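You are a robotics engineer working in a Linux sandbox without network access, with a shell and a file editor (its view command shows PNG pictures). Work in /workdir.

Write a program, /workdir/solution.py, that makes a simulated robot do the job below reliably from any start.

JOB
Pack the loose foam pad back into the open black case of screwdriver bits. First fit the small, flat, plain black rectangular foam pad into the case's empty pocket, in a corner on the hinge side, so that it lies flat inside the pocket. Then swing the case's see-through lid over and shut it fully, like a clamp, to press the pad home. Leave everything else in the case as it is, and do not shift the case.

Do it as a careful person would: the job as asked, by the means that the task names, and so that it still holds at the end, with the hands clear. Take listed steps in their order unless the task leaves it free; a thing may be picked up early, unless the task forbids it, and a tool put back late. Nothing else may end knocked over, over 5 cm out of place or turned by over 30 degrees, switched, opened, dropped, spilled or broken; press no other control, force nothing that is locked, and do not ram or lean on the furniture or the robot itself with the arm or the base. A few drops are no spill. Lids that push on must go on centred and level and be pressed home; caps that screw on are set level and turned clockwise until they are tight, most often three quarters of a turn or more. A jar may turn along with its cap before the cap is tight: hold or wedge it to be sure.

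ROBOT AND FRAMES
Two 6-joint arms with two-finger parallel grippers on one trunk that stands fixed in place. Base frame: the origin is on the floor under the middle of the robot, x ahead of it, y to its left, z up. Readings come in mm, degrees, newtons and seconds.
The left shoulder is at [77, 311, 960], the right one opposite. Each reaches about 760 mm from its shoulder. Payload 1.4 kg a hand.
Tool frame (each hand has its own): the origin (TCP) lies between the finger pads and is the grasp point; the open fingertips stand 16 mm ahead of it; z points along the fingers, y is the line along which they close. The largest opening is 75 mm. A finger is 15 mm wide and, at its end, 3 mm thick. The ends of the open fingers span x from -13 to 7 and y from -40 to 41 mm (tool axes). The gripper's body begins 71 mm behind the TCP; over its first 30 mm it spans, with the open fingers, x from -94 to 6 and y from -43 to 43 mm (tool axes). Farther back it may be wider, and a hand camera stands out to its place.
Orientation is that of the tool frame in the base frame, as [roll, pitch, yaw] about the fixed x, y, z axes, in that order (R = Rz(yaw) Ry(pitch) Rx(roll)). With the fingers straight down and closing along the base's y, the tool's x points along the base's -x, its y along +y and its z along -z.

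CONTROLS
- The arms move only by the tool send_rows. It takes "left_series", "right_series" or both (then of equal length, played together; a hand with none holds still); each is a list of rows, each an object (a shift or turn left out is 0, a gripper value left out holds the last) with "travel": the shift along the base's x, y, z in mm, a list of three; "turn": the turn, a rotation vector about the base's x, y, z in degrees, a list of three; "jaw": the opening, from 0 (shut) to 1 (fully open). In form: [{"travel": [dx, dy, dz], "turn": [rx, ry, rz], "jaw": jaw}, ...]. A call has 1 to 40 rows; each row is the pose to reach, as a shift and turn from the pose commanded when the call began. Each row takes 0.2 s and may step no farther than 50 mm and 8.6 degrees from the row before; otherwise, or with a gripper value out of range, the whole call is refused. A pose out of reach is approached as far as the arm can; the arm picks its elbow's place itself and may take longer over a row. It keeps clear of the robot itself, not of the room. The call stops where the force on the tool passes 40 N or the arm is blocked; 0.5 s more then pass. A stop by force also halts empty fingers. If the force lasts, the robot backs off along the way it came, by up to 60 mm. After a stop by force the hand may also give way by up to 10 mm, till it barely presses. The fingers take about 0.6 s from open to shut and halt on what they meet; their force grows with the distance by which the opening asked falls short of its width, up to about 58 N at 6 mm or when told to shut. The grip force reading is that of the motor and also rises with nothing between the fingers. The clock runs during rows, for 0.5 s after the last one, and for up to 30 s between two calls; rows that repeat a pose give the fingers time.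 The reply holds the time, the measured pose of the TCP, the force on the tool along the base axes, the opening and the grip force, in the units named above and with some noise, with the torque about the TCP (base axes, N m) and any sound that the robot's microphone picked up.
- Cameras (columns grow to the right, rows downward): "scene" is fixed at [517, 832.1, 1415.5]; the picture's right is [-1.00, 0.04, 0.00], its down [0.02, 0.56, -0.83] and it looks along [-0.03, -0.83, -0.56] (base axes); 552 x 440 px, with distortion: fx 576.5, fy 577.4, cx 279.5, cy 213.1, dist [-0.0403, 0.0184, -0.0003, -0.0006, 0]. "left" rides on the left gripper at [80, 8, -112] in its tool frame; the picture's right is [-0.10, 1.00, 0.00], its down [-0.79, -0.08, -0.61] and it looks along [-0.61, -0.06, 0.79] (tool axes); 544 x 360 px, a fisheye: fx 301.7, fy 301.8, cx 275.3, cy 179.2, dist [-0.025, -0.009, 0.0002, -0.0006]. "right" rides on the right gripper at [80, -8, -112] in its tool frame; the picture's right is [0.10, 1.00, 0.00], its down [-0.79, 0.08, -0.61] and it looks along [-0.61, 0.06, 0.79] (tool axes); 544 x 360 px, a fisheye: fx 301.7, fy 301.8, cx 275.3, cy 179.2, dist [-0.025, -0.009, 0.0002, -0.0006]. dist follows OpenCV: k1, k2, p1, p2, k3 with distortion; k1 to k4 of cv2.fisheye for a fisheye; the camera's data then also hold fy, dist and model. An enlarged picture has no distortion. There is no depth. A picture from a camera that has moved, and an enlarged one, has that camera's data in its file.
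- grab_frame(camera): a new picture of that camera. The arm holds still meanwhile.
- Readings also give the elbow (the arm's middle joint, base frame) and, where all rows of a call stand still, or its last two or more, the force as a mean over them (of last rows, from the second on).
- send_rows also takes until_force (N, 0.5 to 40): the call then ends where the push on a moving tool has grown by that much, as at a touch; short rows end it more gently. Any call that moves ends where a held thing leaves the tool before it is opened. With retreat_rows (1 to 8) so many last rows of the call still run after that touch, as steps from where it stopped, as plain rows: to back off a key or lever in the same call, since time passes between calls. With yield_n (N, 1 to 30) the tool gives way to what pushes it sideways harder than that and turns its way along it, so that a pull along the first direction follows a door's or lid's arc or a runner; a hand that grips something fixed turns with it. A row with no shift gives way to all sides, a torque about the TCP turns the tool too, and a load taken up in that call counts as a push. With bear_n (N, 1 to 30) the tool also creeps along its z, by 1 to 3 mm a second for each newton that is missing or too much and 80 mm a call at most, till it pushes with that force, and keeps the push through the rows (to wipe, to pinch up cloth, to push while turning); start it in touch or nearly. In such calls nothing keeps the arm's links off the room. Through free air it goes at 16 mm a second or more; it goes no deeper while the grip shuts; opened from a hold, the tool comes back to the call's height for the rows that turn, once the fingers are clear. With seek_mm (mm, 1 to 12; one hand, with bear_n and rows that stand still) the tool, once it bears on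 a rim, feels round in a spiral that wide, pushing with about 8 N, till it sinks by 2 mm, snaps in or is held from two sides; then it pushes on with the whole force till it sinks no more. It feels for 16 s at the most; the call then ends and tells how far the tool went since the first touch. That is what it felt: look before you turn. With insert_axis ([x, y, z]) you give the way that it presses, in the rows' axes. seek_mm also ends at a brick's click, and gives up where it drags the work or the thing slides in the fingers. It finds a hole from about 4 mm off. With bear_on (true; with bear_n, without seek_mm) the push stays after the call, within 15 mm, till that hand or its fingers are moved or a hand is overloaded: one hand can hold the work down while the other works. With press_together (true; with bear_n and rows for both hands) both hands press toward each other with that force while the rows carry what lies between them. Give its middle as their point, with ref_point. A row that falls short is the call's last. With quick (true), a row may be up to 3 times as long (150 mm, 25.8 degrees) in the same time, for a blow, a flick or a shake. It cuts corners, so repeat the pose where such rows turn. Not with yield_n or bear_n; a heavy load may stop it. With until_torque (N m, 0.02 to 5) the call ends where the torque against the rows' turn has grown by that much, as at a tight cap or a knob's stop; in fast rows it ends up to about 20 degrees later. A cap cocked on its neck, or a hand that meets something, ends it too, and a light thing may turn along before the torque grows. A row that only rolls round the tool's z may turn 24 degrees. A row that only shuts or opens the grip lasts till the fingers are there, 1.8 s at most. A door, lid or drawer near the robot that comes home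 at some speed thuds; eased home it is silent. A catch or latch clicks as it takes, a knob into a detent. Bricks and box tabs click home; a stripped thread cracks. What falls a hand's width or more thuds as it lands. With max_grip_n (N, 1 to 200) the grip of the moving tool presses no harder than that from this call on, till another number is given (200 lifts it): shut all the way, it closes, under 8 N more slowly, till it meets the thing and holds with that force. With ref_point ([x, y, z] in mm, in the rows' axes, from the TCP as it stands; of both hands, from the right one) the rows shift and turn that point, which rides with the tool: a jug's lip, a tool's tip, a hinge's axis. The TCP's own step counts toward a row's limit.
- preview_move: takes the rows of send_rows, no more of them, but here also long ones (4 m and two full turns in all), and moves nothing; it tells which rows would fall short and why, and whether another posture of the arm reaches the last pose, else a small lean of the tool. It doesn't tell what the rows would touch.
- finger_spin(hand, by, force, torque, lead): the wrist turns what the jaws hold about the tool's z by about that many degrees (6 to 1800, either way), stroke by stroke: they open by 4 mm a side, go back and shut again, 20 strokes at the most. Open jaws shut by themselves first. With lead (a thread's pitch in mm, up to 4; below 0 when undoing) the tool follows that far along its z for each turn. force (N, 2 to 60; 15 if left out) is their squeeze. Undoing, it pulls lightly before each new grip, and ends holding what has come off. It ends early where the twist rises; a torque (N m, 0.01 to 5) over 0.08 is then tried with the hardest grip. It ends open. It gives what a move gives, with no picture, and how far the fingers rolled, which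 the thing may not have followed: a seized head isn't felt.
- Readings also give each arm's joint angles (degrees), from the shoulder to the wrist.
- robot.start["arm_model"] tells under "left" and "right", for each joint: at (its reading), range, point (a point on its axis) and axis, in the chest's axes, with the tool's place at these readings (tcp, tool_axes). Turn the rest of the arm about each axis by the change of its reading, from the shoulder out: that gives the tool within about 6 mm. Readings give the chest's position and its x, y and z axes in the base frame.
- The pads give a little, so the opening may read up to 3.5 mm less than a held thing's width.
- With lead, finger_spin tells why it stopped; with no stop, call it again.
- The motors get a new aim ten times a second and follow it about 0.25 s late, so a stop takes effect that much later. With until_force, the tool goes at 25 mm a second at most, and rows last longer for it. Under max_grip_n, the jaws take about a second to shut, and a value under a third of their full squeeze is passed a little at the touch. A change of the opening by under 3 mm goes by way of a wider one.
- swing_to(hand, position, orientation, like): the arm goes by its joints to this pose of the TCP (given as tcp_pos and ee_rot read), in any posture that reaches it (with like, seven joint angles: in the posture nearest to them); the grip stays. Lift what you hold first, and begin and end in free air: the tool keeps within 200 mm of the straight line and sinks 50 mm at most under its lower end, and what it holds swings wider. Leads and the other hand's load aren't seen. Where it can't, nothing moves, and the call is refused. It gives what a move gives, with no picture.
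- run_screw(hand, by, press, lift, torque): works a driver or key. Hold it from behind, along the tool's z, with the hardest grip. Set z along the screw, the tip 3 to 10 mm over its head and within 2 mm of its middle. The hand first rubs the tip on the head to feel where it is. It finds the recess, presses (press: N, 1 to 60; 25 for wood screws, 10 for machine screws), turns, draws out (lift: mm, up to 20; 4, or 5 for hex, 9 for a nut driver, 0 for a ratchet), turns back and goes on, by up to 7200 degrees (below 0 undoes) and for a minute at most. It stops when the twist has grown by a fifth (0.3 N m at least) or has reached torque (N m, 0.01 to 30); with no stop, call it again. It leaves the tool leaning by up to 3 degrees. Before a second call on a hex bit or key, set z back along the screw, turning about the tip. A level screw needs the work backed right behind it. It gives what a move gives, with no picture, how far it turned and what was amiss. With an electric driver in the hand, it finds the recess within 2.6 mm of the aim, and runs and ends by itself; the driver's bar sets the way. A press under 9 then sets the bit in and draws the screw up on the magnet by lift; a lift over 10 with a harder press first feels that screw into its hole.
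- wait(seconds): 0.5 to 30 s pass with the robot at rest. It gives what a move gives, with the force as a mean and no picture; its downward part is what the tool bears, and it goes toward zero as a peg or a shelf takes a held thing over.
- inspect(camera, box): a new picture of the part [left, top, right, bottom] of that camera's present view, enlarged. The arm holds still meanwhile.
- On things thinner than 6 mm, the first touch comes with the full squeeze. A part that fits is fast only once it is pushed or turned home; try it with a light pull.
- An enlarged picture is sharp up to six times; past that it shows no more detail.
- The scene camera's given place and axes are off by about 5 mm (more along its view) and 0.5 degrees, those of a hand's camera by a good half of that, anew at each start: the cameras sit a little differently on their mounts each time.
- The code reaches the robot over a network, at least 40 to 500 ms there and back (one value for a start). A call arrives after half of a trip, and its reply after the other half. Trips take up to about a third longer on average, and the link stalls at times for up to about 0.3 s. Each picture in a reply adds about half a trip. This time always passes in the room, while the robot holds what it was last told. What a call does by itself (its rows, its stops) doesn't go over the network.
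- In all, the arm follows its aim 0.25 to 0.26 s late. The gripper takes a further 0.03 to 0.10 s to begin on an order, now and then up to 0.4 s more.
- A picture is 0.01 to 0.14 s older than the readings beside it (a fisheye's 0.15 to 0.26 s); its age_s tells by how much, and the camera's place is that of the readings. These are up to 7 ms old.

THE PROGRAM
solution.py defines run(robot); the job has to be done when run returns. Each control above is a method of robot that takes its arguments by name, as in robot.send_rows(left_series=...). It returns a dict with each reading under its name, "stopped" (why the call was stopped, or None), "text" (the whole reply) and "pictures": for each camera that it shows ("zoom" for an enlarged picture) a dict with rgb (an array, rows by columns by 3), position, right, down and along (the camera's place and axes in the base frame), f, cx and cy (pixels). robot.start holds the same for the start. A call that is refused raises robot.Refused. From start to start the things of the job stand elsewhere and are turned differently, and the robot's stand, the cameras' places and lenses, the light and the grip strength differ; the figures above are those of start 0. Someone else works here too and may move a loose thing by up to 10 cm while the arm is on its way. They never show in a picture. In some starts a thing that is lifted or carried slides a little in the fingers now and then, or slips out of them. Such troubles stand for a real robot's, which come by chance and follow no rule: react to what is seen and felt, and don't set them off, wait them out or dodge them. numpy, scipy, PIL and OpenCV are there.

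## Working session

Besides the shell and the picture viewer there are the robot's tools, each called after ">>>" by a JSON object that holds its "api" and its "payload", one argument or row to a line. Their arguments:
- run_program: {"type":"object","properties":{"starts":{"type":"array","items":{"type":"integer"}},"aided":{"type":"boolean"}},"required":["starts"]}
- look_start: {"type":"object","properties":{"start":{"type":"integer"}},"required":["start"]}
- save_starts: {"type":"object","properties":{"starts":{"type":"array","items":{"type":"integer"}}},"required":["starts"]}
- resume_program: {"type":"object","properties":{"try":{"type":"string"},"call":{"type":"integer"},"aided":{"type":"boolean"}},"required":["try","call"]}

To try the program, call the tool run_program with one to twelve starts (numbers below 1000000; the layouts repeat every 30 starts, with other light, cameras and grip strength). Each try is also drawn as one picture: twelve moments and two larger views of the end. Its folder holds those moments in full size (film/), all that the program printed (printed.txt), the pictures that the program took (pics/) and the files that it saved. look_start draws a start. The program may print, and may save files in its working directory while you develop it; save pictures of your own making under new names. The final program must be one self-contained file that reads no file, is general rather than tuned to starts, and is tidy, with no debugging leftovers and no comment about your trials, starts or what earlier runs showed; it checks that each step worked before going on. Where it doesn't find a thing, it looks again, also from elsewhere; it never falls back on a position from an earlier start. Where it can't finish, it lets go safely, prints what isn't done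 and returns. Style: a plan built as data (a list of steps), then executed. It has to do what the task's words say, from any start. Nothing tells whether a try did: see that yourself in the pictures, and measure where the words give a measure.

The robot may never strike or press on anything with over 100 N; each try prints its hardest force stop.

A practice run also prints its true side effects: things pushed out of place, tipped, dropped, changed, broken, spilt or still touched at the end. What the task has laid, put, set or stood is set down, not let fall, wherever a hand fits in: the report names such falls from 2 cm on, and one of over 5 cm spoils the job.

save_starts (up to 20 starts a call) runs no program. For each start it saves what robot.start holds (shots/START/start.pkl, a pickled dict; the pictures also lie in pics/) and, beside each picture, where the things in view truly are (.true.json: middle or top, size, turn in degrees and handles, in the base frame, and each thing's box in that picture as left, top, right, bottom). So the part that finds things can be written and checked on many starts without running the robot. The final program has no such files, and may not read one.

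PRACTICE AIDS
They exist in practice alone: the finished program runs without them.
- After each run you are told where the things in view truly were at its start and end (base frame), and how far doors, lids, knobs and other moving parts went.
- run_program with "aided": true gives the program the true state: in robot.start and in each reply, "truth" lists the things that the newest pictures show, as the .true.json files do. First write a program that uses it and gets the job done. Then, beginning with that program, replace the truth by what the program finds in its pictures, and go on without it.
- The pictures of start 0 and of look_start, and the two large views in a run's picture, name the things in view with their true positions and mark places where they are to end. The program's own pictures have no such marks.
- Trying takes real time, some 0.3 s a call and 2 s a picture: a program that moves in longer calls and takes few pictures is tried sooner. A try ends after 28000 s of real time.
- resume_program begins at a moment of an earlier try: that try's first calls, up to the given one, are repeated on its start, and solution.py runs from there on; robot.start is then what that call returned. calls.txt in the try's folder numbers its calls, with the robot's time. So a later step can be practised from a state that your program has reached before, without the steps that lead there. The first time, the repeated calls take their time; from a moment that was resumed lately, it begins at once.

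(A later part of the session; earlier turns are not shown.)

```bash
cd /workdir; cat src/d_models.py src/e_find.py src/g_arm.py
```

```text
# ---------------------------------------------------------------- shapes

def rounded_rectangle(xs, ys, radius, inset):
    """Corner arcs of a rounded rectangle, drawn in by the inset, and their outward normals."""
    angles = np.radians(np.arange(4)[:, None] * 90 + np.linspace(0, 90, 6))
    normals = np.stack([np.cos(angles), np.sin(angles)], -1)
    centres = np.array([[xs[1] - radius, ys[1] - radius], [xs[0] + radius, ys[1] - radius],
                        [xs[0] + radius, ys[0] + radius], [xs[1] - radius, ys[0] + radius]])
    return (centres[:, None] + (radius - inset) * normals).reshape(-1, 2)


def at_height(points, z):
    return np.column_stack([points, np.full(len(points), z)])


def case_corners():
    ring = rounded_rectangle(CASE_X, CASE_Y, CASE_CORNER, BEVEL)
    return np.vstack([at_height(ring, BEVEL), at_height(ring, RIM_Z - BEVEL)])


def case_outline(eye):
    """The case against the table; on the hinge side the lid makes the edge less sure."""
    rows = silhouette(case_corners(), BEVEL, eye, 0.3, 0.15, 2.0)
    by_hinge = rows[:, 0] > CASE_X[1] - 2
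    rows[by_hinge, 10] = 0.4
    return rows[~(by_hinge & (rows[:, 1] < LONG_DIVIDER_Y[1]))]


def case_details(eye):
    """The outline, the magnetiser's label and the lit tops of the dividers."""
    inner_x, inner_y = (CASE_X[0] + WALL, CASE_X[1] - WALL), CASE_Y[1] - WALL
    rows = [case_outline(eye)]
    for side, sign in ((0, 1), (1, -1)):
        x, y = CROSS_DIVIDER_X[side], LONG_DIVIDER_Y[side]
        rows.append(line_edge([x, LONG_DIVIDER_Y[1] + 2, DIVIDER_Z], [x, inner_y - 2, DIVIDER_Z],
                              [sign, 0, 0], 0.05, 0.2))
        rows.append(line_edge([inner_x[0] + 2, y, DIVIDER_Z], [inner_x[1] - 2, y, DIVIDER_Z],
                              [0, sign, 0], 0.05, 0.3, 3.0))
        x, y = LABEL_X[side], LABEL_Y[side]
        rows.append(line_edge([x, LABEL_Y[0] + 1, LABEL_Z], [x, LABEL_Y[1] - 1, LABEL_Z],
                              [sign, 0, 0], 0.2, 0.2))
        rows.append(line_edge([LABEL_X[0] + 1, y, LABEL_Z], [LABEL_X[1] - 1, y, LABEL_Z],
                              [0, sign, 0], 0.2, 0.15, 1.0))
    return np.vstack(rows)


def case_front(eye):
    """The part of the outline that a shut lid leaves in view from the front."""
    rows = case_outline(eye)
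    return rows[(rows[:, 0] < CASE_X[0] + CASE_CORNER + 2) & (rows[:, 2] < RIM_Z - 3)]


def lid_pose(angle):
    """The lid's frame in the case's: on the hinge, and like the case's when the lid is shut."""
    return Pose(HINGE, turn(y=angle))


def lid_corners(angle):
    return lid_pose(angle)(grid([-LID_LENGTH, 0], np.subtract(CASE_Y, HINGE[1]), [0, LID_DEPTH]))


def pad_corners(inset=0.0):
    return grid([-1, 1], [-1, 1], [-1, 1]) * (PAD_HALF - inset)


def pad_outline(eye):
    return silhouette(pad_corners(PAD_ROUNDING), PAD_ROUNDING, eye, 0.15, 0.1, 1.0)



PALM = grid([-94, 8], [-52, 52], [-58, -105])


def finger_corners(gap, side, part):
    """Corners of a finger's tip (part 0) or root (part 1) in the tool's frame."""
    return np.array([[x, side * (gap / 2 + y), z]
                     for z, xs, ys in FINGER_SECTIONS[part:part + 2] for x in xs for y in ys])


def finger_outline(gap, eye):
    rows = np.vstack([silhouette(finger_corners(gap, side, 0), 0.0, eye, 0.2, 0.15, 0.6)
                      for side in (-1, 1)])
    return rows[rows[:, 2] > -5]


# ---------------------------------------------------------------- finding things

def footprint(corners, eye, cell, size):
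    """Which cells of the table a convex body covers, as seen from the eye."""
    shadow = corners[:, :2] + (corners[:, :2] - eye[:2]) * corners[:, 2:] / np.maximum(
        eye[2] - corners[:, 2:], 5)
    mask = np.zeros((2 * size + 1,) * 2, np.uint8)
    return cv2.fillConvexPoly(mask, cv2.convexHull(np.int32(shadow[:, ::-1] / cell + size + 0.5)), 1)


def dark_places(view, corners, covers, headings, area, cell):
    """Poses on the table where a dark body stands out, the clearest first.

    What the covers (convex bodies that go with it) hide is left out of the comparison.
    """
    size = int(np.linalg.norm(corners, axis=1).max() / cell) + 20
    xs, ys = (np.arange(low - size * cell, high + size * cell, cell) for low, high in area)
    table = at_height(grid(xs, ys), TABLE_Z).reshape(len(xs), len(ys), 3)
    seen = view.sees(table).astype(np.float32)
    level = cv2.morphologyEx(np.log(view.sample(table) + 10), cv2.MORPH_OPEN, np.ones((3, 3))) * seen
    eye = view.camera.pos - table.mean((0, 1))
    scores = []
    for heading in headings:
        body, *hidden = (footprint(c @ turn(z=heading).T, eye, cell, size) for c in [corners] + covers)
        free = 1 - np.max([0 * body] + hidden, axis=0)
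        ring = cv2.dilate(body, np.ones((9, 9))) - cv2.dilate(body, np.ones((3, 3)))
        stats = []
        for mask in (cv2.erode(body * free, np.ones((3, 3))), ring * free):
            kernel = np.float32(mask / max(mask.sum(), 1))
            share, total, square = (cv2.filter2D(a, -1, kernel, borderType=cv2.BORDER_CONSTANT)
                                    for a in (seen, level, level * level))
            mean, square = total / np.maximum(share, 0.01), square / np.maximum(share, 0.01)
            stats.append((share, mean, np.sqrt(np.maximum(square - mean**2, 0))))
        (share_in, dark, mottle_in), (share_out, light, mottle_out) = stats
        scores.append((light - dark - mottle_in - mottle_out) * (share_in > 0.6) * (share_out > 0.4))
    table, scores = table[size:-size, size:-size], np.array(scores)[:, size:-size, size:-size]
    best, which = scores.max(0), scores.argmax(0)
    peaks = np.argwhere((best >= cv2.dilate(best, np.ones((15, 15)))) & (best > 0.2))
    return [Pose(table[i, j], turn(z=headings[which[i, j]]))
            for i, j in sorted(peaks, key=lambda p: -best[p[0], p[1]])]


# ---------------------------------------------------------------- arms

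def pointing(heading, lean):
    """Fingers down, tipped toward the heading by the lean, and closing across the heading."""
    return turn(z=heading) @ turn(y=-lean) @ np.diag([-1.0, 1.0, -1.0])


class Chain:
    """The kinematics of one arm."""

    def __init__(self, start, side):
        model = start["arm_model"][side]
        self.used = np.linalg.norm(model["axis"], axis=1) > 0
        self.home, self.limits, self.points, axes = (
            np.array(model[key], float)[self.used] for key in ("at", "range", "point", "axis"))
        self.axes = unit(axes)
        self.points += start["chest position"]
        self.tool = Pose(np.add(model["tcp"], start["chest position"]),
                         Rotation.from_matrix(np.transpose(model["tool_axes"])).as_matrix())

    def links(self, joints):
        """The tool's pose, and each joint's point and axis."""
        link, points, axes = Pose(), [], []
        for point, axis, angle in zip(self.points, self.axes, joints - self.home):
            points.append(link(point))
            axes.append(link.rot @ axis)
            rot = turn_by(axis * angle)
            link = link @ Pose(point - rot @ point, rot)
        return link @ self.tool, np.array(points), np.array(axes)

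    def solve(self, target, joints=None, margin=0.5):
        """Joint angles for the pose that keep this far from their limits, or None."""
        joints = self.home if joints is None else joints
        low, high = self.limits.T + [[margin], [-margin]]
        weights = np.array([1, 1, 1, 3, 3, 3])
        misses = [np.inf] * 4
        while len(misses) < 60:
            tool, points, axes = self.links(joints)
            error = tool.offset_to(target) * weights
            misses.append(np.linalg.norm(error))
            if misses[-1] < 0.02:
                return joints
            if misses[-1] > 0.9 * misses[-5]:
                break
            jac = np.hstack([np.radians(np.cross(axes, tool.pos - points)), axes]) * weights
            step = np.linalg.solve(jac @ jac.T + 0.005 * np.eye(len(joints)), jac @ error)
            joints = np.clip(joints + step * min(1, 20 / np.abs(step).max()), low, high)
        return None


class Arm:
    """One arm with its hand camera.

    Poses are those of the real tool: the readings, turned by the tilt error that the camera
    last showed. Each joint is led by the angle that its friction holds it back.
    """

    def __init__(self, robot, side):
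        self.robot, self.side = robot, side
        self.chain = Chain(robot.start, side)
        self.reply = robot.start
        self.skew = np.eye(3)
        self.stated_mount = self.pose.inverse() @ View(robot.start["pictures"][side]).camera
        self.mount, self.mount_share = self.stated_mount, 0.0
        self.drag = JOINT_DRAG
        self.bias = np.zeros(len(self.drag))
        self.command, self.command_known = self.stated_pose, True
        self.outward = 1 if side == "left" else -1
        self.rest = Pose(np.multiply(REST_PLACE, [1, self.outward, 1]), pointing(0, 0))

    def read(self, name):
        return np.array(self.reply[f"{self.side}_{name}"], float)

    @property
    def stated_pose(self):
        return Pose(self.read("tcp_pos"), turn(*self.read("ee_rot")))

    @property
    def pose(self):
        return Pose(self.stated_pose.pos, self.skew @ self.stated_pose.rot)

    @property
    def joints(self):
        stated = self.read("joint angles")[self.chain.used]
        solved = self.chain.solve(self.stated_pose, stated, -5)
        return stated if solved is None else solved

    @property
    def gap(self):
        return float(self.read("finger_gap"))

    def solve(self, pose, joints=None, margin=0.5):
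        return self.chain.solve(Pose(pose.pos, self.skew.T @ pose.rot), joints, margin)

    def reaches(self, poses, bend=44.0, margin=JOINT_MARGIN):
        """Whether the poses can be taken one after another, with the elbow bent this much.

        Near its full stretch the arm wobbles.
        """
        joints = None
        for pose in poses:
            joints = self.solve(pose, joints, margin)
            if joints is None or joints[ELBOW] < bend:
                return False
        return True

    def send(self, rows, **options):
        self.reply = self.robot.send_rows(**{f"{self.side}_series": rows}, **options)

    def drive(self, path, gaps=None, **options):
        """Takes the joints along the path; tells whether that went without a stop."""
        anchor = self.joints
        sense, aims = np.zeros(len(anchor)), []
        for joints in path:
            turned = np.abs(joints - anchor) > 0.05
            sense = np.where(turned, np.sign(joints - anchor), sense)
            anchor = np.where(turned, joints, anchor)
            aims.append(joints + self.bias + sense * self.drag)
        for first in range(0, len(aims), MAX_ROWS):
            rows = []
            for k, aim in enumerate(aims[first:first + MAX_ROWS], first):
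                offset = self.command.offset_to(self.chain.links(aim)[0])
                rows.append({"travel": offset[:3].tolist(), "turn": offset[3:].tolist()})
                if gaps is not None:
                    rows[-1]["jaw"] = float(gaps[k] / MAX_GAP)
            self.send(rows, **options)
            if self.reply["stopped"] or "out of reach" in self.reply["text"]:
                self.command, self.command_known = self.stated_pose, False
                return False
            self.command = self.command.moved(offset)
        if not self.command_known and np.count_nonzero(sense) > 3:
            trace("resync", self.command.offset_to(self.chain.links(self.joints + self.bias + sense * self.drag)[0]))
            self.command = self.chain.links(self.joints + self.bias + sense * self.drag)[0]
            self.command_known = True
        short = np.clip(path[-1] - self.joints, -0.3, 0.3)
        self.bias = np.clip(self.bias + 0.25 * short * np.abs(sense), -0.8, 0.8)
        self.drag = np.clip(self.drag + 0.15 * short * sense, 0.5 * JOINT_DRAG, 1.5 * JOINT_DRAG)
        return True

    def follow(self, poses, gaps=None, **options):
        path = [self.joints]
        for pose in poses:
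            path.append(self.solve(pose, path[-1]))
            if path[-1] is None:
                raise Unfinished(f"the {self.side} arm cannot reach {np.round(pose.pos)}")
        return self.drive(path[1:], gaps, **options)

    def move(self, *targets, stride=25.0, **options):
        """Goes straight from target to target, by about the stride in each row."""
        poses = [self.pose]
        for target in targets:
            poses += poses[-1].way_to(target, stride)
        return self.follow(poses[1:] + poses[-1:], **options)

    def settle(self, target, miss, tries=8):
        """Goes to the target, again and again till miss(pose) is under 1; tells whether it is."""
        for _ in range(tries):
            if miss(self.pose) < 1 or not self.move(target, stride=6):
                break
            trace("settle", self.pose.offset_to(target))
        return miss(self.pose) < 1

    def sinking(self):
        """The tool's shift for each mm that it sinks when only the shoulder turns, and that turn."""
        tool, points, axes = self.chain.links(self.joints)
        rate = np.radians(np.cross(axes[1], tool.pos - points[1]))
        return rate / -rate[2], np.eye(len(axes))[1] / -rate[2]

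    def sink(self, depth):
        """Lowers the tool by the shoulder alone, so that no other joint can stick or jump."""
        joints, step = self.joints, self.sinking()[1]
        depths = np.linspace(0, depth, int(abs(depth) / 1.5) + 2)[1:]
        return self.drive([joints + step * d for d in [*depths, depth]])

    def press(self, force):
        """Bears straight down on what the fingertips touch and lifts off; tells what was heard."""
        self.send([{}] * 12, bear_n=force, insert_axis=[0, 0, -1])
        text = self.reply["text"]
        self.send([{"travel": [0, 0, 10 * k]} for k in range(1, 10)])
        self.command, self.command_known = self.stated_pose, False
        return text

    def set_gap(self, gap):
        """Works the fingers, with the joints' lead taken off so that the arm stays put."""
        self.drive([self.joints])
        self.send([{"jaw": float(gap / MAX_GAP)}], max_grip_n=GRIP_FORCE)

    def level(self, thing, heading=None):
        """Corrects the turn error by a thing known to lie level; gives its corrected pose."""
        change = turn(z=thing.heading if heading is None else heading) @ thing.rot.T
        pivot = self.pose.pos
        self.skew = change @ self.skew
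        return Pose(pivot + change @ (thing.pos - pivot), change @ thing.rot)
```

```bash
cd /workdir; cat src/h_look.py src/i_route.py
```

```text
# ---------------------------------------------------------------- looking

class Sight:
    """A new picture of one camera, from which parts can be enlarged."""

    tilt = 0.7

    def __init__(self, robot, name):
        self.robot, self.name = robot, name
        self.correction, self.covers = Pose(), []
        self.picture = robot.grab_frame(camera=name)["pictures"][name]

    def view(self, picture):
        view = View(picture)
        view.camera = self.correction @ view.camera
        for corners in self.covers:
            view.hide(corners, 1.5)
        return view

    @property
    def wide(self):
        return self.view(self.picture)

    def enlarge(self, points, margin):
        """An enlarged view of the points and of the margin (mm) around them."""
        wide = self.wide
        size = np.array(wide.gray.shape[::-1])
        pixels = np.clip(wide.pixels(points), 0, size)
        depth = np.linalg.norm(points - wide.camera.pos, axis=1).min()
        half = np.clip(np.ptp(pixels, axis=0).max() / 2 + margin * wide.focal / depth, 30, size[1] / 2)
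        middle = np.clip((pixels.min(0) + pixels.max(0)) / 2, half, size - half)
        box = [int(v) for v in np.r_[middle - half, middle + half]]
        return self.view(self.robot.inspect(camera=self.name, box=box)["pictures"]["zoom"])


class HandSight(Sight):
    """A hand camera's picture, with the arm's corrections and the fingers masked out."""

    tilt = 4.0

    def __init__(self, arm):
        super().__init__(arm.robot, arm.side)
        stated = View(self.picture).camera
        tool = stated @ arm.stated_mount.inverse()
        self.tool = Pose(tool.pos, arm.skew @ tool.rot)
        self.correction = self.tool @ arm.mount @ stated.inverse()
        self.covers = [self.tool(finger_corners(arm.gap, side, part))
                       for side in (-1, 1) for part in (0, 1)] + [self.tool(PALM)]


def measure_mount(arm):
    """Finds where the camera really sits from where it shows the fingertips."""
    sight = HandSight(arm)
    sight.covers = []
    tips = np.vstack([finger_corners(arm.gap, side, 0) for side in (-1, 1)])
    view = sight.enlarge(sight.tool(tips), 5)
    fingers, share = fit_pose([view], lambda eye: finger_outline(arm.gap, eye), sight.tool,
                              [3, 3, 3, 0.3, 0.3, 0.3], [5, 3, 2, 1, 0.6, 0.5])
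    note("fingers", [view], lambda eye: finger_outline(arm.gap, eye), fingers, share)
    if share > arm.mount_share:
        arm.mount, arm.mount_share = fingers.inverse() @ sight.tool @ arm.mount, share


def around(pose, reach):
    return tuple((middle - reach, middle + reach) for middle in pose.pos[:2])


def best_case_fit(view, guesses, tilt, stages):
    """Fits the case from each guess, stage by stage; gives the best pose and its share."""
    fits = []
    for pose in guesses:
        for outline, reaches in stages:
            pose, share = fit_pose([view], outline, pose, [12, 12, 10, tilt, tilt, 5], reaches, CASE_MIDDLE)
        fits.append((pose, share))
    return max(fits, key=lambda fit: fit[1])


def shows_label(view, case):
    """Whether the magnetiser's light label stands out of the dark case where it belongs."""
    label = case(grid(np.linspace(*LABEL_X, 6)[1:-1], np.linspace(*LABEL_Y, 6)[1:-1], [LABEL_Z]))
    dark = np.percentile(view.sample(case(grid(np.linspace(*CASE_X), np.linspace(-15, 15), [RIM_Z]))), 20)
    trace("label", view.sees(label).mean(), np.median(view.sample(label)) / dark)
    return view.sees(label).mean() > 0.5 and np.median(view.sample(label)) > 2 * dark


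def match_case(sight, guess, reach):
    """The case, within this reach of the guess, or None."""
    steps = np.arange(-(reach // 13), reach // 13 + 1) * 13
    pose, _ = best_case_fit(sight.wide, [guess.shifted(s) for s in grid(steps, steps, [0])], sight.tilt,
                            [(case_outline, [14, 10, 7, 5, 3]), (case_details, [4, 3, 2, 1.5, 1])])
    view = sight.enlarge(pose(case_corners()), 12)
    view.hide(pose(lid_corners(LID_OPEN)), 1)
    nudges = np.diag([6, 8, 8, 1.3 * sight.tilt, sight.tilt, 3])
    for _ in range(2):
        pose, share = best_case_fit(view, [pose.moved(n) for n in (np.zeros(6), *nudges, *-nudges)],
                                    sight.tilt, [(case_details, [5, 4, 3, 2, 1.5, 1])])
    note("spot case", [view], case_details, pose, share)
    return pose if share > 0.6 else None


def spot_case(sight, area):
    """The open case, somewhere in this area, or None."""
    covers = [lid_corners(LID_OPEN), grid([20, 60], [-160, 40], [0, RIM_Z])]
    for place in dark_places(sight.wide, case_corners(), covers, np.arange(-30, 31, 6), area, 3)[:4]:
        case = match_case(sight, place, 13)
        if case is not None and shows_label(sight.wide, case):
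            return case
    return None


def spot_pad(sight, area):
    """The pad lying on the table in this area, or None."""
    lying = Pose([0, 0, PAD_HALF[2]])
    for pose in dark_places(sight.wide, lying(pad_corners()), [], np.arange(0, 180, 12), area, 1.5)[:3]:
        pose = pose @ lying
        view = sight.enlarge(pose(pad_corners()), 10)
        pose, share = fit_pose([view], pad_outline, pose, [12, 12, 10, sight.tilt, sight.tilt, 15],
                               [7, 5, 4, 3, 2, 1.5, 1, 0.6])
        note("spot pad", [view], pad_outline, pose, share)
        if share > 0.7 and view.sees(pose(pad_corners())).mean() > 0.7:
            return pose
    return None


def on_table(pose, height):
    return Pose([*pose.pos[:2], TABLE_Z + height], turn(z=pose.heading))


# ---------------------------------------------------------------- routes

def hand_points(gap):
    """Points spread over the fingers, the palm, the wrist and the hand camera."""
    points = [grid(np.linspace(-94, 8, 6), np.linspace(-45, 45, 5), [-71, -100]),
              grid([-80, -44, -8], [-36, 0, 36], [-130, -165, -200]),
              grid([20, 40, 62, 98], [-24, 0, 24], [-96, -130])]
    for side in (-1, 1):
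        for part in (0, 1):
            corners = finger_corners(gap, side, part)
            points.append((corners[:, None] + corners[None]).reshape(-1, 3) / 2)
    return np.vstack(points)


def clearance(tool, body, case, lid_angle=LID_OPEN):
    """How far the tool's body keeps from the case with its bits, its lid and the prop behind it."""
    points = (case.inverse() @ tool)(body)
    boxes = [(points, (CASE_X[0], CASE_Y[0] - 20, 0), (CASE_X[1], CASE_Y[1], RIM_Z)),
             (points, (CASE_X[0], CASE_Y[0], 0), (CASE_X[1], BITS_Y, BITS_Z)),
             (points, *LID_PROP),
             (lid_pose(lid_angle).inverse()(points), (-LID_LENGTH - 3, -80, -8), (0, 80, LID_DEPTH))]
    return min(np.linalg.norm(p - np.clip(p, low, high), axis=1).min() for p, low, high in boxes)


def grip_pose(pad, lean, back=0.0, up=0.0):
    """The tool's pose for holding the pad by its upper half, or back and up from there."""
    return fingertips_at(pad, [GRIP_X - back, 0, TIP_HEIGHT - PAD_HALF[2] + up], lean)


def fingertips_at(frame, place, lean):
    """The tool's pose that has the fingertips' lowest corners at this place of the frame."""
    rot = pointing(0, lean)
    return frame @ Pose(place - rot @ TIP_CORNER, rot)


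def pad_at(case, x, y, z):
    """The pad, lined up with the case, with the middle of its underside at this place."""
    return case @ Pose([x, y, z + PAD_HALF[2]])


def can_pick(arm, pad, lean, case):
    poses = [grip_pose(pad, lean, *offset) for offset in (PAD_VIEW, (0, 30), (0, 0))]
    hand = hand_points(APPROACH_GAP)
    return all(clearance(pose, hand, case) > 10 for pose in poses) and arm.reaches(poses)


def can_insert(arm, lean, case, bend=ELBOW_PLANNED):
    places = (BESIDE_CASE, (0, 0, CARRY_HEIGHT))
    return arm.reaches([grip_pose(pad_at(case, *place), lean) for place in places], bend)


def choose_grip(arms, pad, case):
    """Arm, lean and pad pose for picking, and whether that arm can go on to the pocket."""
    pads = [pad, pad @ Pose(rot=turn(z=180))]
    for direct, leans in ((True, INSERT_LEANS), (False, RELAY_LEANS)):
        for lean in leans:
            for arm in arms:
                if (can_insert(arm, lean, case) if direct
                        else can_pick(arm, pad_at(case, *RELAY_PLACE), lean, case)):
                    for turned in pads:
                        if can_pick(arm, turned, lean, case):
                            return arm, lean, turned, direct
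    raise Unfinished("neither hand can reach the pad")


def lid_grasp(case, angle, lean, gap=MAX_GAP, overlap=LID_OVERLAP, behind=0.0):
    """The tool astride the lid's free edge, the far finger against its outer corner."""
    corner = lid_pose(angle)([-LID_LENGTH, LID_GRASP_Y - HINGE[1], LID_DEPTH])
    rot = turn(y=-lean) @ pointing(90, 22)
    touch = [0, np.sign(rot[0, 1]) * (gap / 2 - behind), TIP_CORNER[2] - overlap]
    return case @ Pose(corner - rot @ touch, rot)


def lid_entry(case, lean):
    """Poses over the open lid's edge, and then astride it without touching."""
    return [lid_grasp(case, LID_OPEN, lean, overlap=overlap, behind=LID_ROOM)
            for overlap in (-25, LID_OVERLAP - 3)]


def lid_sweep(case, lean):
    """Poses and openings that draw the lid over, then let it down on the near finger."""
    angles = np.arange(LID_OPEN, LID_LEFT_AT - 1, -2.0)
    gaps = np.interp(angles, [72, 96], [LID_CRADLE_GAP, MAX_GAP])
    return [lid_grasp(case, angle, np.clip(90 - angle, lean, 50), gap)
            for angle, gap in zip(angles, gaps)], gaps


def choose_lid_hand(arms, case):
    """The arm and the least lean with which the lid can be swung."""
    for bend in (ELBOW_PLANNED, 44, ELBOW_LEAST):
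        for arm in arms:
            for lean in LID_LEANS:
                if arm.reaches(lid_entry(case, lean) + lid_sweep(case, lean)[0], bend):
                    return arm, lean
    raise Unfinished("neither hand can reach the lid")


def travel(arm, target, room, stride=35.0):
    """Takes the lowest way to the target that is in reach and has room(pose) enough."""
    start, shoulder = arm.pose, arm.chain.points[1]
    least = min(20, room(start), room(target)) - 3
    bend = min(ELBOW_LEAST, arm.joints[ELBOW]) - 8
    for lift, pull in grid([0, 20, 40, 80, 130], [0, 40, 90]):
        stops = [pose.shifted(UP * np.clip(TABLE_Z + 200 - pose.pos[2], 0, lift)
                              + pull * unit((shoulder - pose.pos) * [1, 1, 0]))
                 for pose in (start, target) if lift or pull]
        poses = [start]
        for stop in stops + [target]:
            poses += poses[-1].way_to(stop, stride)
        if all(room(pose) > least for pose in poses) and arm.reaches(poses[1:], bend, 1.0):
            trace("travel", arm.side, lift, pull, len(poses))
            if not arm.follow(poses[1:] + [target]):
                raise Unfinished(f"the {arm.side} arm was stopped ({arm.reply['stopped']})")
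            return
    raise Unfinished(f"the {arm.side} arm finds no clear way to {np.round(target.pos)}")
```

```bash
cd /workdir; cat src/j_job.py; cat lib.py devsol.py dropsol.py ed.py summ.py show.py
```

```text
# ---------------------------------------------------------------- what is known

class Job:
    """The arms, and where the things were last seen."""

    def __init__(self, robot):
        self.robot = robot
        self.arms = [Arm(robot, side) for side in ("right", "left")]
        self.arm = None                 # the arm that is out of its rest
        self.case = self.pad = None     # the pad's pose is where it last lay
        self.held = None                # the pad in the tool's frame, while it is gripped
        self.lean, self.direct = 0, False
        self.lid_angle, self.latched = LID_OPEN, False

    def room(self, arm):
        """The clearance of the hand, and of what it holds, as a function of its pose."""
        body = hand_points(arm.gap)
        if arm is self.arm and self.held is not None:
            body = np.vstack([body, self.held(pad_corners())])
        return lambda pose: np.inf if self.case is None else clearance(pose, body, self.case, self.lid_angle)

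    def go(self, target, stride=35.0):
        travel(self.arm, target, self.room(self.arm), stride)

    def rise(self, height):
        self.arm.move(self.arm.pose.shifted(height * UP), stride=10)

    def use(self, arm):
        """Puts this arm to work and sends the other to its rest."""
        for other in self.arms:
            if other is not arm and np.linalg.norm(other.pose.pos - other.rest.pos) > 30:
                travel(other, other.rest, self.room(other))
        self.arm = arm

    def sights(self):
        """Ever new looks over the table: the scene camera's, then those of each hand."""
        yield Sight(self.robot, "scene")
        self.use(None)
        yield Sight(self.robot, "scene")
        for arm in self.arms:
            self.use(arm)
            for place in LOOKOUTS:
                self.go(Pose(np.multiply(place, [1, arm.outward, 1]), pointing(0, 15)))
                yield HandSight(arm)

    def search(self, spot, name):
        for sight in self.sights():
            pose = spot(sight, WORK_AREA)
            if pose is not None:
                return pose
        raise Unfinished(f"no camera shows the {name}")

    def carrying(self, x, y, z):
        """The tool's pose that brings the held pad's underside to this place of the case."""
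        return pad_at(self.case, x, y, z) @ self.held.inverse()

    def pad_in_case(self, tool):
        """The held pad's underside in the case's frame, for this pose of the tool."""
        return self.case.inverse() @ tool @ self.held @ Pose(-PAD_HALF[2] * UP)

    @property
    def overhang(self):
        """How far the held pad reaches below the fingertips."""
        return self.held.inverse()(TIP_CORNER)[2] + PAD_HALF[2]

    @property
    def gripping(self):
        return self.held is not None and abs(self.arm.gap - 2 * PAD_HALF[1]) < 4


def require(condition, trouble):
    if not condition:
        raise Unfinished(trouble)


def track_pad(sight, pad):
    """The pad near where it is expected, against the bare table."""
    view = sight.enlarge(pad(pad_corners()), 8)
    pad, share = fit_pose([view], pad_outline, pad, [4, 4, 4, 3, 3, 3], [6, 4, 3, 2, 1.5, 1, 0.6, 0.5])
    note("track pad", [view], pad_outline, pad, share)
    require(share > 0.7, "the pad is not where it should be")
    return pad


def check_grip(job):
    """Measures how the pad sits in the fingers; gives the picture with the pad masked out."""
    require(job.gripping, "the fingers do not hold the pad")
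    sight = HandSight(job.arm)
    pad = track_pad(sight, sight.tool @ job.held)
    job.held = sight.tool.inverse() @ pad
    error = (grip_pose(Pose(), job.lean) @ job.held)
    trace("grip along %.1f height %.1f cant %.1f gap %.1f force %.1f" % (error.pos[0], job.overhang, error.slant, job.arm.gap, job.arm.read("finger_force")))
    require(abs(error.pos[0]) < 6 and error.slant < 6 and 2.4 < job.overhang < 8.5,
            "the pad sits badly in the fingers")
    sight.covers.append(pad(pad_corners()))
    return sight


def measure_case(job, sight):
    """Finds the case in a hand camera's picture, near where it is thought to be."""
    case = match_case(sight, job.case, 26)
    require(case is not None, "the hand camera does not show the case")
    job.case = job.arm.level(case, job.case.heading)
    trace("case", job.case.pos, "skew", turn_vector(job.arm.skew))


def track_case(job):
    """Measures the case anew from over the pocket, and how far a held pad has slid down."""
    for reach in (4, 7, 11):
        sight = HandSight(job.arm)
        shown = job.case(grid(CASE_X, [-25, CASE_Y[1]], [0, RIM_Z]))
        if job.held is not None:
            require(job.gripping, "the pad has slipped out")
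            shown = np.vstack([shown, (sight.tool @ job.held)(pad_corners())])
        views = [sight.wide, sight.enlarge(shown, 3)]
        if job.held is not None:
            if job.pad_in_case(sight.tool).pos[2] > POCKET_MOUTH[2]:
                job.held = job.held @ Pose(pad_slide(views[1], sight.tool @ job.held) * UP)
            for view in views:
                view.hide((sight.tool @ job.held)(pad_corners()), 1.5)
        case, share = fit_pose(views, case_details, job.case, [reach - 1] * 3 + [2, 2, 2],
                               [*np.geomspace(reach, 0.7, 6), 0.7], CASE_MIDDLE)
        note("track case", views, case_details, case, share)
        if share > 0.65:
            job.case = job.arm.level(case, job.case.heading)
            compare(job)
            return
    raise Unfinished("the hand camera has lost the case")


def pad_slide(view, pad):
    """How far the held pad has moved up or down, by its far edge against the lid."""
    edges = pad_outline(pad.inverse()(view.camera.pos))
    edges = edges[(edges[:, 0] > 0) & (np.abs(edges[:, 1]) < 11)]
    slide = edge_offset(view, edges, pad, 5) / edges[:, 8].mean()
    trace("slide %.2f" % slide)
    return slide if abs(slide) > 0.8 else 0.0


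def lid_gap(job):
    """How far the lid's front edge stands over the rim, or NaN if the lid is not down."""
    view = HandSight(job.arm).enlarge(job.case(grid(CASE_X[:1], CASE_Y, [0, RIM_Z])), 15)
    case, share = fit_pose([view], case_front, job.case, [12, 12, 4, 2, 2, 4], [14, 10, 6, 4, 2, 1],
                           (CASE_X[0], HINGE[1], 0))
    note("front", [view], case_front, case, share)
    require(share > 0.6, "the hand camera does not show the case's front")
    edge = line_edge([CASE_X[0], HINGE[1] - 38, RIM_Z], [CASE_X[0], HINGE[1] + 38, RIM_Z], UP, 0.7, 0.3)
    ray = unit(case(edge[:, :3]).mean(0) - view.camera.pos)
    gap = edge_offset(view, edge, case, 7) / np.hypot(*ray[:2])
    note("lid gap %.1f" % gap, [view], lambda eye: edge, case, share)
    job.case = job.arm.level(case, job.case.heading)
    return gap


def lay_down(job, place):
    """Sets the held pad down on the table."""
    job.go(grip_pose(place, job.lean, up=15), stride=12)
    job.arm.move(grip_pose(place, job.lean, up=job.overhang - TIP_HEIGHT - 1), stride=4)
    job.pad = place


def let_go(job):
    """Frees the hand without dropping anything, and lifts it clear."""
    if job.gripping:
        lay_down(job, job.pad)
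        job.arm.set_gap(APPROACH_GAP)
    job.held = None
    if job.arm is not None and job.arm.pose.pos[2] < TABLE_Z + 60:
        job.rise(40)


# ---------------------------------------------------------------- steps

def find_case(job):
    if job.arm is not None:
        withdraw(job)
    job.case = on_table(job.search(spot_case, "case"), 0)


def find_pad(job):
    job.pad = on_table(job.search(spot_pad, "pad"), PAD_HALF[2])


def reach_for_pad(job):
    """Takes the hand that suits best to the pad, and follows if the pad has been moved."""
    for _ in range(4):
        arm, job.lean, pad, job.direct = choose_grip(job.arms, job.pad, job.case)
        trace("grip", arm.side, job.lean, job.direct)
        job.use(arm)
        job.go(grip_pose(pad, job.lean, *PAD_VIEW))
        arm.set_gap(APPROACH_GAP)
        measure_mount(arm)
        seen = spot_pad(HandSight(arm), around(pad, 130))
        require(seen is not None, "the hand camera does not show the pad")
        seen = arm.level(seen)
        job.pad = seen if seen.rot[:, 0] @ pad.rot[:, 0] > 0 else seen @ Pose(rot=turn(z=180))
        change = pad.offset_to(job.pad)
        if np.linalg.norm(change[:2]) < 30 and abs(change[5]) < 12:
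            return
    raise Unfinished("the pad keeps moving")


def grip_pad(job):
    """Grips the pad by its upper half, so that the lower half can enter the pocket."""
    arm = job.arm

    def miss(tool):
        return np.abs(tool.offset_to(grip_pose(job.pad, job.lean)) / [2.5, 2, 0.8, 1.5, 1.5, 2]).max()

    arm.move(grip_pose(job.pad, job.lean, up=18), stride=12)
    measure_mount(arm)
    for _ in range(4):
        job.pad = arm.level(track_pad(HandSight(arm), job.pad))
        if miss(arm.pose) < 1.2:
            break
        arm.settle(grip_pose(job.pad, job.lean), miss)
    job.case.pos[2] = job.pad.pos[2] - PAD_HALF[2]
    job.held = arm.pose.inverse() @ job.pad
    arm.set_gap(0)
    check_grip(job)


def bring_pad(job):
    """Carries the pad low over the table to beside the case, and measures both from there."""
    require(job.gripping, "the pad has slipped out")
    job.rise(max(0, CARRY_HEIGHT - job.pad_in_case(job.arm.pose).pos[2]))
    require(job.gripping, "the pad has slipped out")
    if job.direct:
        job.go(job.carrying(*BESIDE_CASE), stride=12)
        measure_case(job, check_grip(job))
    if not (job.direct and can_insert(job.arm, job.lean, job.case, ELBOW_LEAST)):
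        lay_down(job, pad_at(job.case, *RELAY_PLACE))
        raise Unfinished("the pad needs another grip to reach the pocket")


def lower_pad(job):
    """Lines the pad up over the pocket and lowers it till the fingertips are just over the rim."""
    arm = job.arm

    def height(tool):
        return job.pad_in_case(tool).pos[2] - POCKET_MOUTH[2]

    def miss(tool):
        pad = job.pad_in_case(tool)
        landing = pad.pos + height(tool) * job.case.rot.T @ arm.sinking()[0]
        return max(np.abs(landing - POCKET_MOUTH).max() / 0.8,
                   abs(height(tool) - HOVER) / 2.5, abs(pad.heading) / 1.2)

    for place in ((-3, 40, CARRY_HEIGHT), (0, 0, CARRY_HEIGHT)):
        require(arm.move(job.carrying(*place), stride=8), "the hand was stopped on its way")
        track_case(job)
    for _ in range(4):
        for _ in range(6):
            arm.settle(job.carrying(*POCKET_MOUTH).shifted(-HOVER * arm.sinking()[0]), miss)
            track_case(job)
            trace("miss %.2f" % miss(arm.pose))
            if miss(arm.pose) < 1.3:
                break
        for _ in range(2):
            arm.sink(height(arm.pose) + job.overhang - 0.5)
            track_case(job)
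            trace("overhang %.1f sunk %.1f" % (job.overhang, -height(arm.pose)))
            if height(arm.pose) < -1.8:
                return
        arm.sink(-HOVER - 2)
    raise Unfinished("the pad does not enter the pocket")


def release_pad(job):
    job.arm.set_gap(RELEASE_GAP)
    job.held = None
    job.arm.sink(-12)


def seat_pad(job):
    """Touches the pad with the shut fingertips: it lies flat if they get down to its top."""
    arm = job.arm

    def tips_at(height):
        return fingertips_at(job.case, [-2, 0, height], job.lean)

    arm.move(tips_at(45), stride=8)
    track_case(job)
    arm.set_gap(0)
    arm.move(tips_at(SEATED_Z + 8), tips_at(SEATED_Z - 7), stride=3)
    track_case(job)
    height = (job.case.inverse() @ arm.pose)(TIP_CORNER)[2]
    trace("seat tips at", (job.case.inverse() @ arm.pose)(TIP_CORNER))
    arm.move(tips_at(45), stride=6)
    require(abs(height - SEATED_Z) < 3, "the pad does not lie flat in the pocket")


def swing_lid(job):
    """Draws the lid over its hinge and lets it down on the near finger."""
    let_go(job)
    arm, lean = choose_lid_hand(job.arms, job.case)
    trace("lid", arm.side, lean)
    job.use(arm)
    job.go(lid_entry(job.case, lean)[0].shifted(job.case.rot @ LID_VIEW))
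    arm.set_gap(MAX_GAP)
    measure_mount(arm)
    measure_case(job, HandSight(arm))
    sweep, gaps = lid_sweep(job.case, lean)
    require(arm.move(*lid_entry(job.case, lean), stride=10), "the hand was stopped at the lid")
    peek(job, "behind")
    require(arm.move(sweep[0], stride=4) and arm.follow(sweep, gaps), "the lid does not swing")
    peek(job, "swept")
    arm.move(sweep[-1].shifted(job.case.rot @ [-50, 0, 0]), stride=3)
    job.lid_angle, job.latched = 0, "click" in arm.reply["text"]
    job.rise(30)


def shut_lid(job):
    """Sees that the lid has latched; if not, presses its front edge home, harder each time."""
    arm = job.arm

    def tips_over(height):
        return fingertips_at(job.case, np.add(PRESS_SPOT, height * UP), PRESS_LEAN)

    job.go(tips_over(40))
    arm.set_gap(0)
    gap = lid_gap(job)
    if np.isnan(gap):
        job.lid_angle = LID_OPEN
        raise Unfinished("the lid has not come down")
    for force in PRESS_FORCES:
        if job.latched and not FORCE_PRESS.pop():
            return
        arm.move(tips_over(3 + max(gap, 0)), stride=8)
        job.latched = "click" in arm.reply["text"] + arm.press(force)
        peek(job, "pressed")
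        arm.move(tips_over(40), stride=8)
        gap = lid_gap(job)
        job.latched |= gap < SHUT_GAP
    require(job.latched, "the lid does not shut fully")


def withdraw(job):
    let_go(job)
    job.use(None)


# ---------------------------------------------------------------- plan

Step = namedtuple("Step", "aim action back_to")

PLAN = [
    Step("find the case", find_case, back_to=find_case),
    Step("find the pad", find_pad, back_to=find_pad),
    Step("reach for the pad", reach_for_pad, back_to=find_case),
    Step("grip the pad", grip_pad, back_to=find_case),
    Step("bring the pad to the case", bring_pad, back_to=find_case),
    Step("lower the pad into the pocket", lower_pad, back_to=bring_pad),
    Step("let go of the pad", release_pad, back_to=release_pad),
    Step("see that the pad lies flat", seat_pad, back_to=find_case),
    Step("swing the lid over", swing_lid, back_to=swing_lid),
    Step("shut the lid fully", shut_lid, back_to=swing_lid),
    Step("take the hands away", withdraw, back_to=withdraw),
]


def run(robot):
    job = Job(robot)
    actions = [step.action for step in PLAN]
    index = setbacks = 0
    while index < len(PLAN) and setbacks <= MAX_SETBACKS:
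        step = PLAN[index]
        trace("==", step.aim)
        try:
            step.action(job)
            index += 1
        except (Unfinished, robot.Refused) as trouble:
            print(f"{step.aim}: {trouble}")
            index, setbacks = actions.index(step.back_to), setbacks + 1
    if index < len(PLAN):
        print("Not done:", "; ".join(step.aim for step in PLAN[index:-1]))
        try:
            withdraw(job)
        except (Unfinished, robot.Refused) as trouble:
            print(f"The hands could not be taken away: {trouble}")
import glob,pickle,json,os,sys
exec(''.join(open(f).read() for f in sorted(glob.glob('/workdir/src/*.py'))))
from mont import *
np.set_printoptions(precision=2,suppress=True,linewidth=200)
def draw(view,items,g=.6,reach=1.):
    a=br(view.rgb,g);a[view.clear==0]=a[view.clear==0]*np.array([1,.85,.85])
    for outline,pose in items:
        P,A,F,S=find_edges(view,outline(pose.inverse()(view.camera.pos)),pose,reach)
        for u,f,s in zip(view.pixels(P),F,S):
            cv2.circle(a,tuple(int(x) for x in u*16),16,(0,0,255) if np.isnan(f) else (0,255,0) if abs(f)<2*s+.15 else (0,200,255),-1,cv2.LINE_AA,4)
    return a
def tool_of(r,h): return Pose(r[h+'_tcp_pos'],turn(*r[h+'_ee_rot']))
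NOTES=[]
import builtins
LOG=None
def print(*a):
    if LOG is None: builtins.print(*a);return
    t=' '.join(map(str,a));LOG.write(t+'\n');LOG.flush()
    if t[:1]!=' ': builtins.print(t)
def note(tag,views,outline,pose,share):
    print(' ',tag,'pos',pose.pos,'rot',turn_vector(turn(z=-pose.heading)@pose.rot)[:2],'hd %.1f share %.2f'%(pose.heading,share))
    NOTES.append((tag,[(v.data,v.camera.pos,v.camera.rot,v.clear.copy()) for v in views],pose.pos,pose.rot,share))
    for k,v in enumerate(views):
        a=draw(v,[(outline,pose)]);cv2.putText(a,'%d %s %.2f'%(len(NOTES)-1,tag,share),(4,16),0,.55,(255,0,255),2)
        cv2.imwrite('n%03d_%d.jpg'%(len(NOTES)-1,k),a,[cv2.IMWRITE_JPEG_QUALITY,92])
def dump():
    pickle.dump(NOTES,open('notes.pkl','wb'))
def load(run):
    out=[]
    for tag,vs,p,R,sh in pickle.load(open(glob.glob(f'/workdir/runs/{run:03d}_*')[0]+'/notes.pkl','rb')):
        V=[]
        for d,cp,cr,cl in vs:
            v=View(d);v.camera=Pose(cp,cr);v.clear=cl;V.append(v)
        out.append((tag,V,Pose(p,R),sh))
    return out
def truth(rep,name):
    for t in rep.get('truth',[]):
        if t['name']==name: return t
def trace(*a): print('   ',*a)

def POCKET(robot): return np.array(truth(robot.start,'bit case pocket')['top'])
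def compare(job):
    if 'truth' not in job.robot.start: return
    r=job.robot.wait(seconds=.5) if False else job.robot.last
    tp=truth(r,'foam pad')
    if job.held is not None:
        rel=job.pad_in_case(job.arm.pose)
        print('  >> rel',rel.pos,turn_vector(rel.rot),'true',tp and (np.array(tp['centre'])-POCKET(job.robot)-[0,0,1.5],tp['yaw'],tp['tilt']))
    else: print('  >> true pad',tp and (np.array(tp['centre'])-POCKET(job.robot)-[0,0,1.5],tp['yaw'],tp['tilt']))
def peek(job,tag):
    if 'truth' not in job.robot.start: return
    s=HandSight(job.arm);r=job.robot.last
    note(tag,[s.wide],case_details,job.case,0)
    l=truth(job.robot.last,'bit case lid')
    print('  >> lid',tag,l and (l['now'],l['pivot']),'tip',(job.case.inverse()@job.arm.pose)(TIP_CORNER),job.arm.read('contact_force'),job.arm.reply['stopped'])
class Spy:
    def __init__(s,robot): s._r=robot;s.start=robot.start;s.Refused=robot.Refused;s.last=robot.start
    def __getattr__(s,n):
        f=getattr(s._r,n)
        def g(**k):
            r=s.last=f(**k)
            odd=[x for x in r['text'].split('\n') if any(w in x.lower() for w in('sound','heard','click','thud','reach','left the','slip','pressed'))]
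            if r.get('stopped') or odd: print('  !!',n,r.get('stopped'),[x for x in odd if 'stopped' not in x],'t',r['t'],[(r[h+'_tcp_pos'],r[h+'_finger_gap']) for h in('left','right') if h+'_series' in k],truth(r,'foam pad'))
            return r
        return g
from PIL import Image
def pic(p):
    d=json.load(open(p+'.json'));d['rgb']=np.array(Image.open(p+'.png').convert('RGB'));return d
def loadn(run,start):
    out=[]
    for tag,vs,p,R,sh in pickle.load(open(f'/workdir/runs/{run:03d}_start{start}/notes.pkl','rb')):
        V=[]
        for d,cp,cr,cl in vs:
            v=View(d);v.camera=Pose(cp,cr);v.clear=cl;V.append(v)
        out.append((tag,V,Pose(p,R),sh))
    return out
def wide_of(run,start,v):
    """fisheye picture that goes with an enlarged view"""
    best=min(glob.glob(f'/workdir/runs/{run:03d}_start{start}/pics/*_[lr]*[0-9a-z]t.json'),key=lambda f:np.linalg.norm(np.array(json.load(open(f))['position'])-v.data['position']))
    w=View(pic(best[:-5]));w.camera=v.camera@View(v.data).camera.inverse()@w.camera
    return w
FORCE_PRESS=[0]*99
import sys;sys.path.insert(0,'/workdir')
import lib
def run(robot):
    lib.LOG=open('log.txt','w')
    try: lib.run(lib.Spy(robot))
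    finally: lib.dump()
import sys;sys.path.insert(0,'/workdir')
import lib,os,json
import numpy as np
class Stop(Exception): pass
def take():
    for i,v in enumerate(json.load(open('/workdir/drops.json'))):
        try: os.close(os.open(f'/workdir/locks/{i}',os.O_CREAT|os.O_EXCL));return v
        except FileExistsError: pass
def run(robot):
    lib.LOG=open('log.txt','w');spec=take();print('drop at',spec)
    orig=lib.lower_pad;done=[]
    def dropping(job):
        if done: return orig(job)
        done.append(1);arm=job.arm
        for place in ((-3,40,34),(spec[0],spec[1],34)):
            arm.move(job.carrying(*place),stride=8);lib.track_case(job)
        arm.set_gap(40);arm.set_gap(0)
        s=lib.HandSight(arm);lib.note('dropped',[s.wide],lib.case_details,job.case,0)
        s=lib.Sight(job.robot,'scene');t=lib.truth(job.robot.last,'foam pad')
        print('dropped',t and (np.array(t['centre'])-lib.POCKET(job.robot)+[0,0,3],t['yaw'],t['tilt']))
        if spec[2]: raise Stop
        raise lib.Unfinished('dropped on purpose')
    lib.PLAN[:]=[s._replace(action=dropping) if s.action is orig else s for s in lib.PLAN]
    try: lib.run(lib.Spy(robot))
    except Stop: pass
    finally: lib.dump()
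def sub(p,*pairs):
    s=open(p).read()
    for a,b in pairs:
        assert s.count(a)==1,(p,a,s.count(a))
        s=s.replace(a,b)
    open(p,'w').write(s)
def func(p,name,new):
    """replace a top-level def"""
    import re
    s=open(p).read()
    m=re.search(r'^(def|class) %s\b.*?(?=^\S|\Z)'%name,s[:],re.S|re.M) if 0 else None
    i=re.search(r'^(def|class) %s\b'%name,s,re.M).start()
    j=re.search(r'\n\n\n(?=\S)|\n*\Z',s[i:]).start()+i
    open(p,'w').write(s[:i]+new.strip('\n')+s[j:])
import sys,glob,re
pat=sys.argv[2] if len(sys.argv)>2 else r'!!|^\w|grip |sunk|seat|lid gap|>> lid|case \[|lid (right|left)|resync'
for d in sorted(glob.glob('runs/%03d_*'%int(sys.argv[1])),key=lambda d:int(d.split('start')[1])):
    out=[]
    for l in open(d+'/log.txt'):
        if re.search(pat,l) and '==' not in l:
            l=re.sub(r'\s+',' ',l.replace('array','')).strip();l=re.sub(r'(lid gap \S+) pos.*',r'\1',l);l=re.sub(r'\] tip.*|\) tip.*','',l)
            l=re.sub(r"!! send_rows None \['heard: click'\].*",'click',l).replace('; the commanded pose is now the measured one','')
            out.append(l[:230])
    print('#',d.split('_')[1],' | '.join(out))
import sys,glob,cv2,pickle
from mont import mont
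ims=[]
size=int(sys.argv[1])
for spec in sys.argv[2:]:
    run,start,tags=spec.split(':')
    d='runs/%03d_start%s'%(int(run),start)
    N=[n[0] for n in pickle.load(open(d+'/notes.pkl','rb'))]
    for t in tags.split(','):
        if t[0].isdigit():
            x,_,y=t.partition('-');sel=range(int(x),int(y or x)+1)
        else: sel=[i for i,n in enumerate(N) if n.startswith(t)]
        for i in sel: ims+=[cv2.imread(f) for f in sorted(glob.glob(d+'/n%03d_*.jpg'%i))[-1:]]
mont(ims,min(len(ims),max(1,1640//size)),'pics/a.png',size)
```

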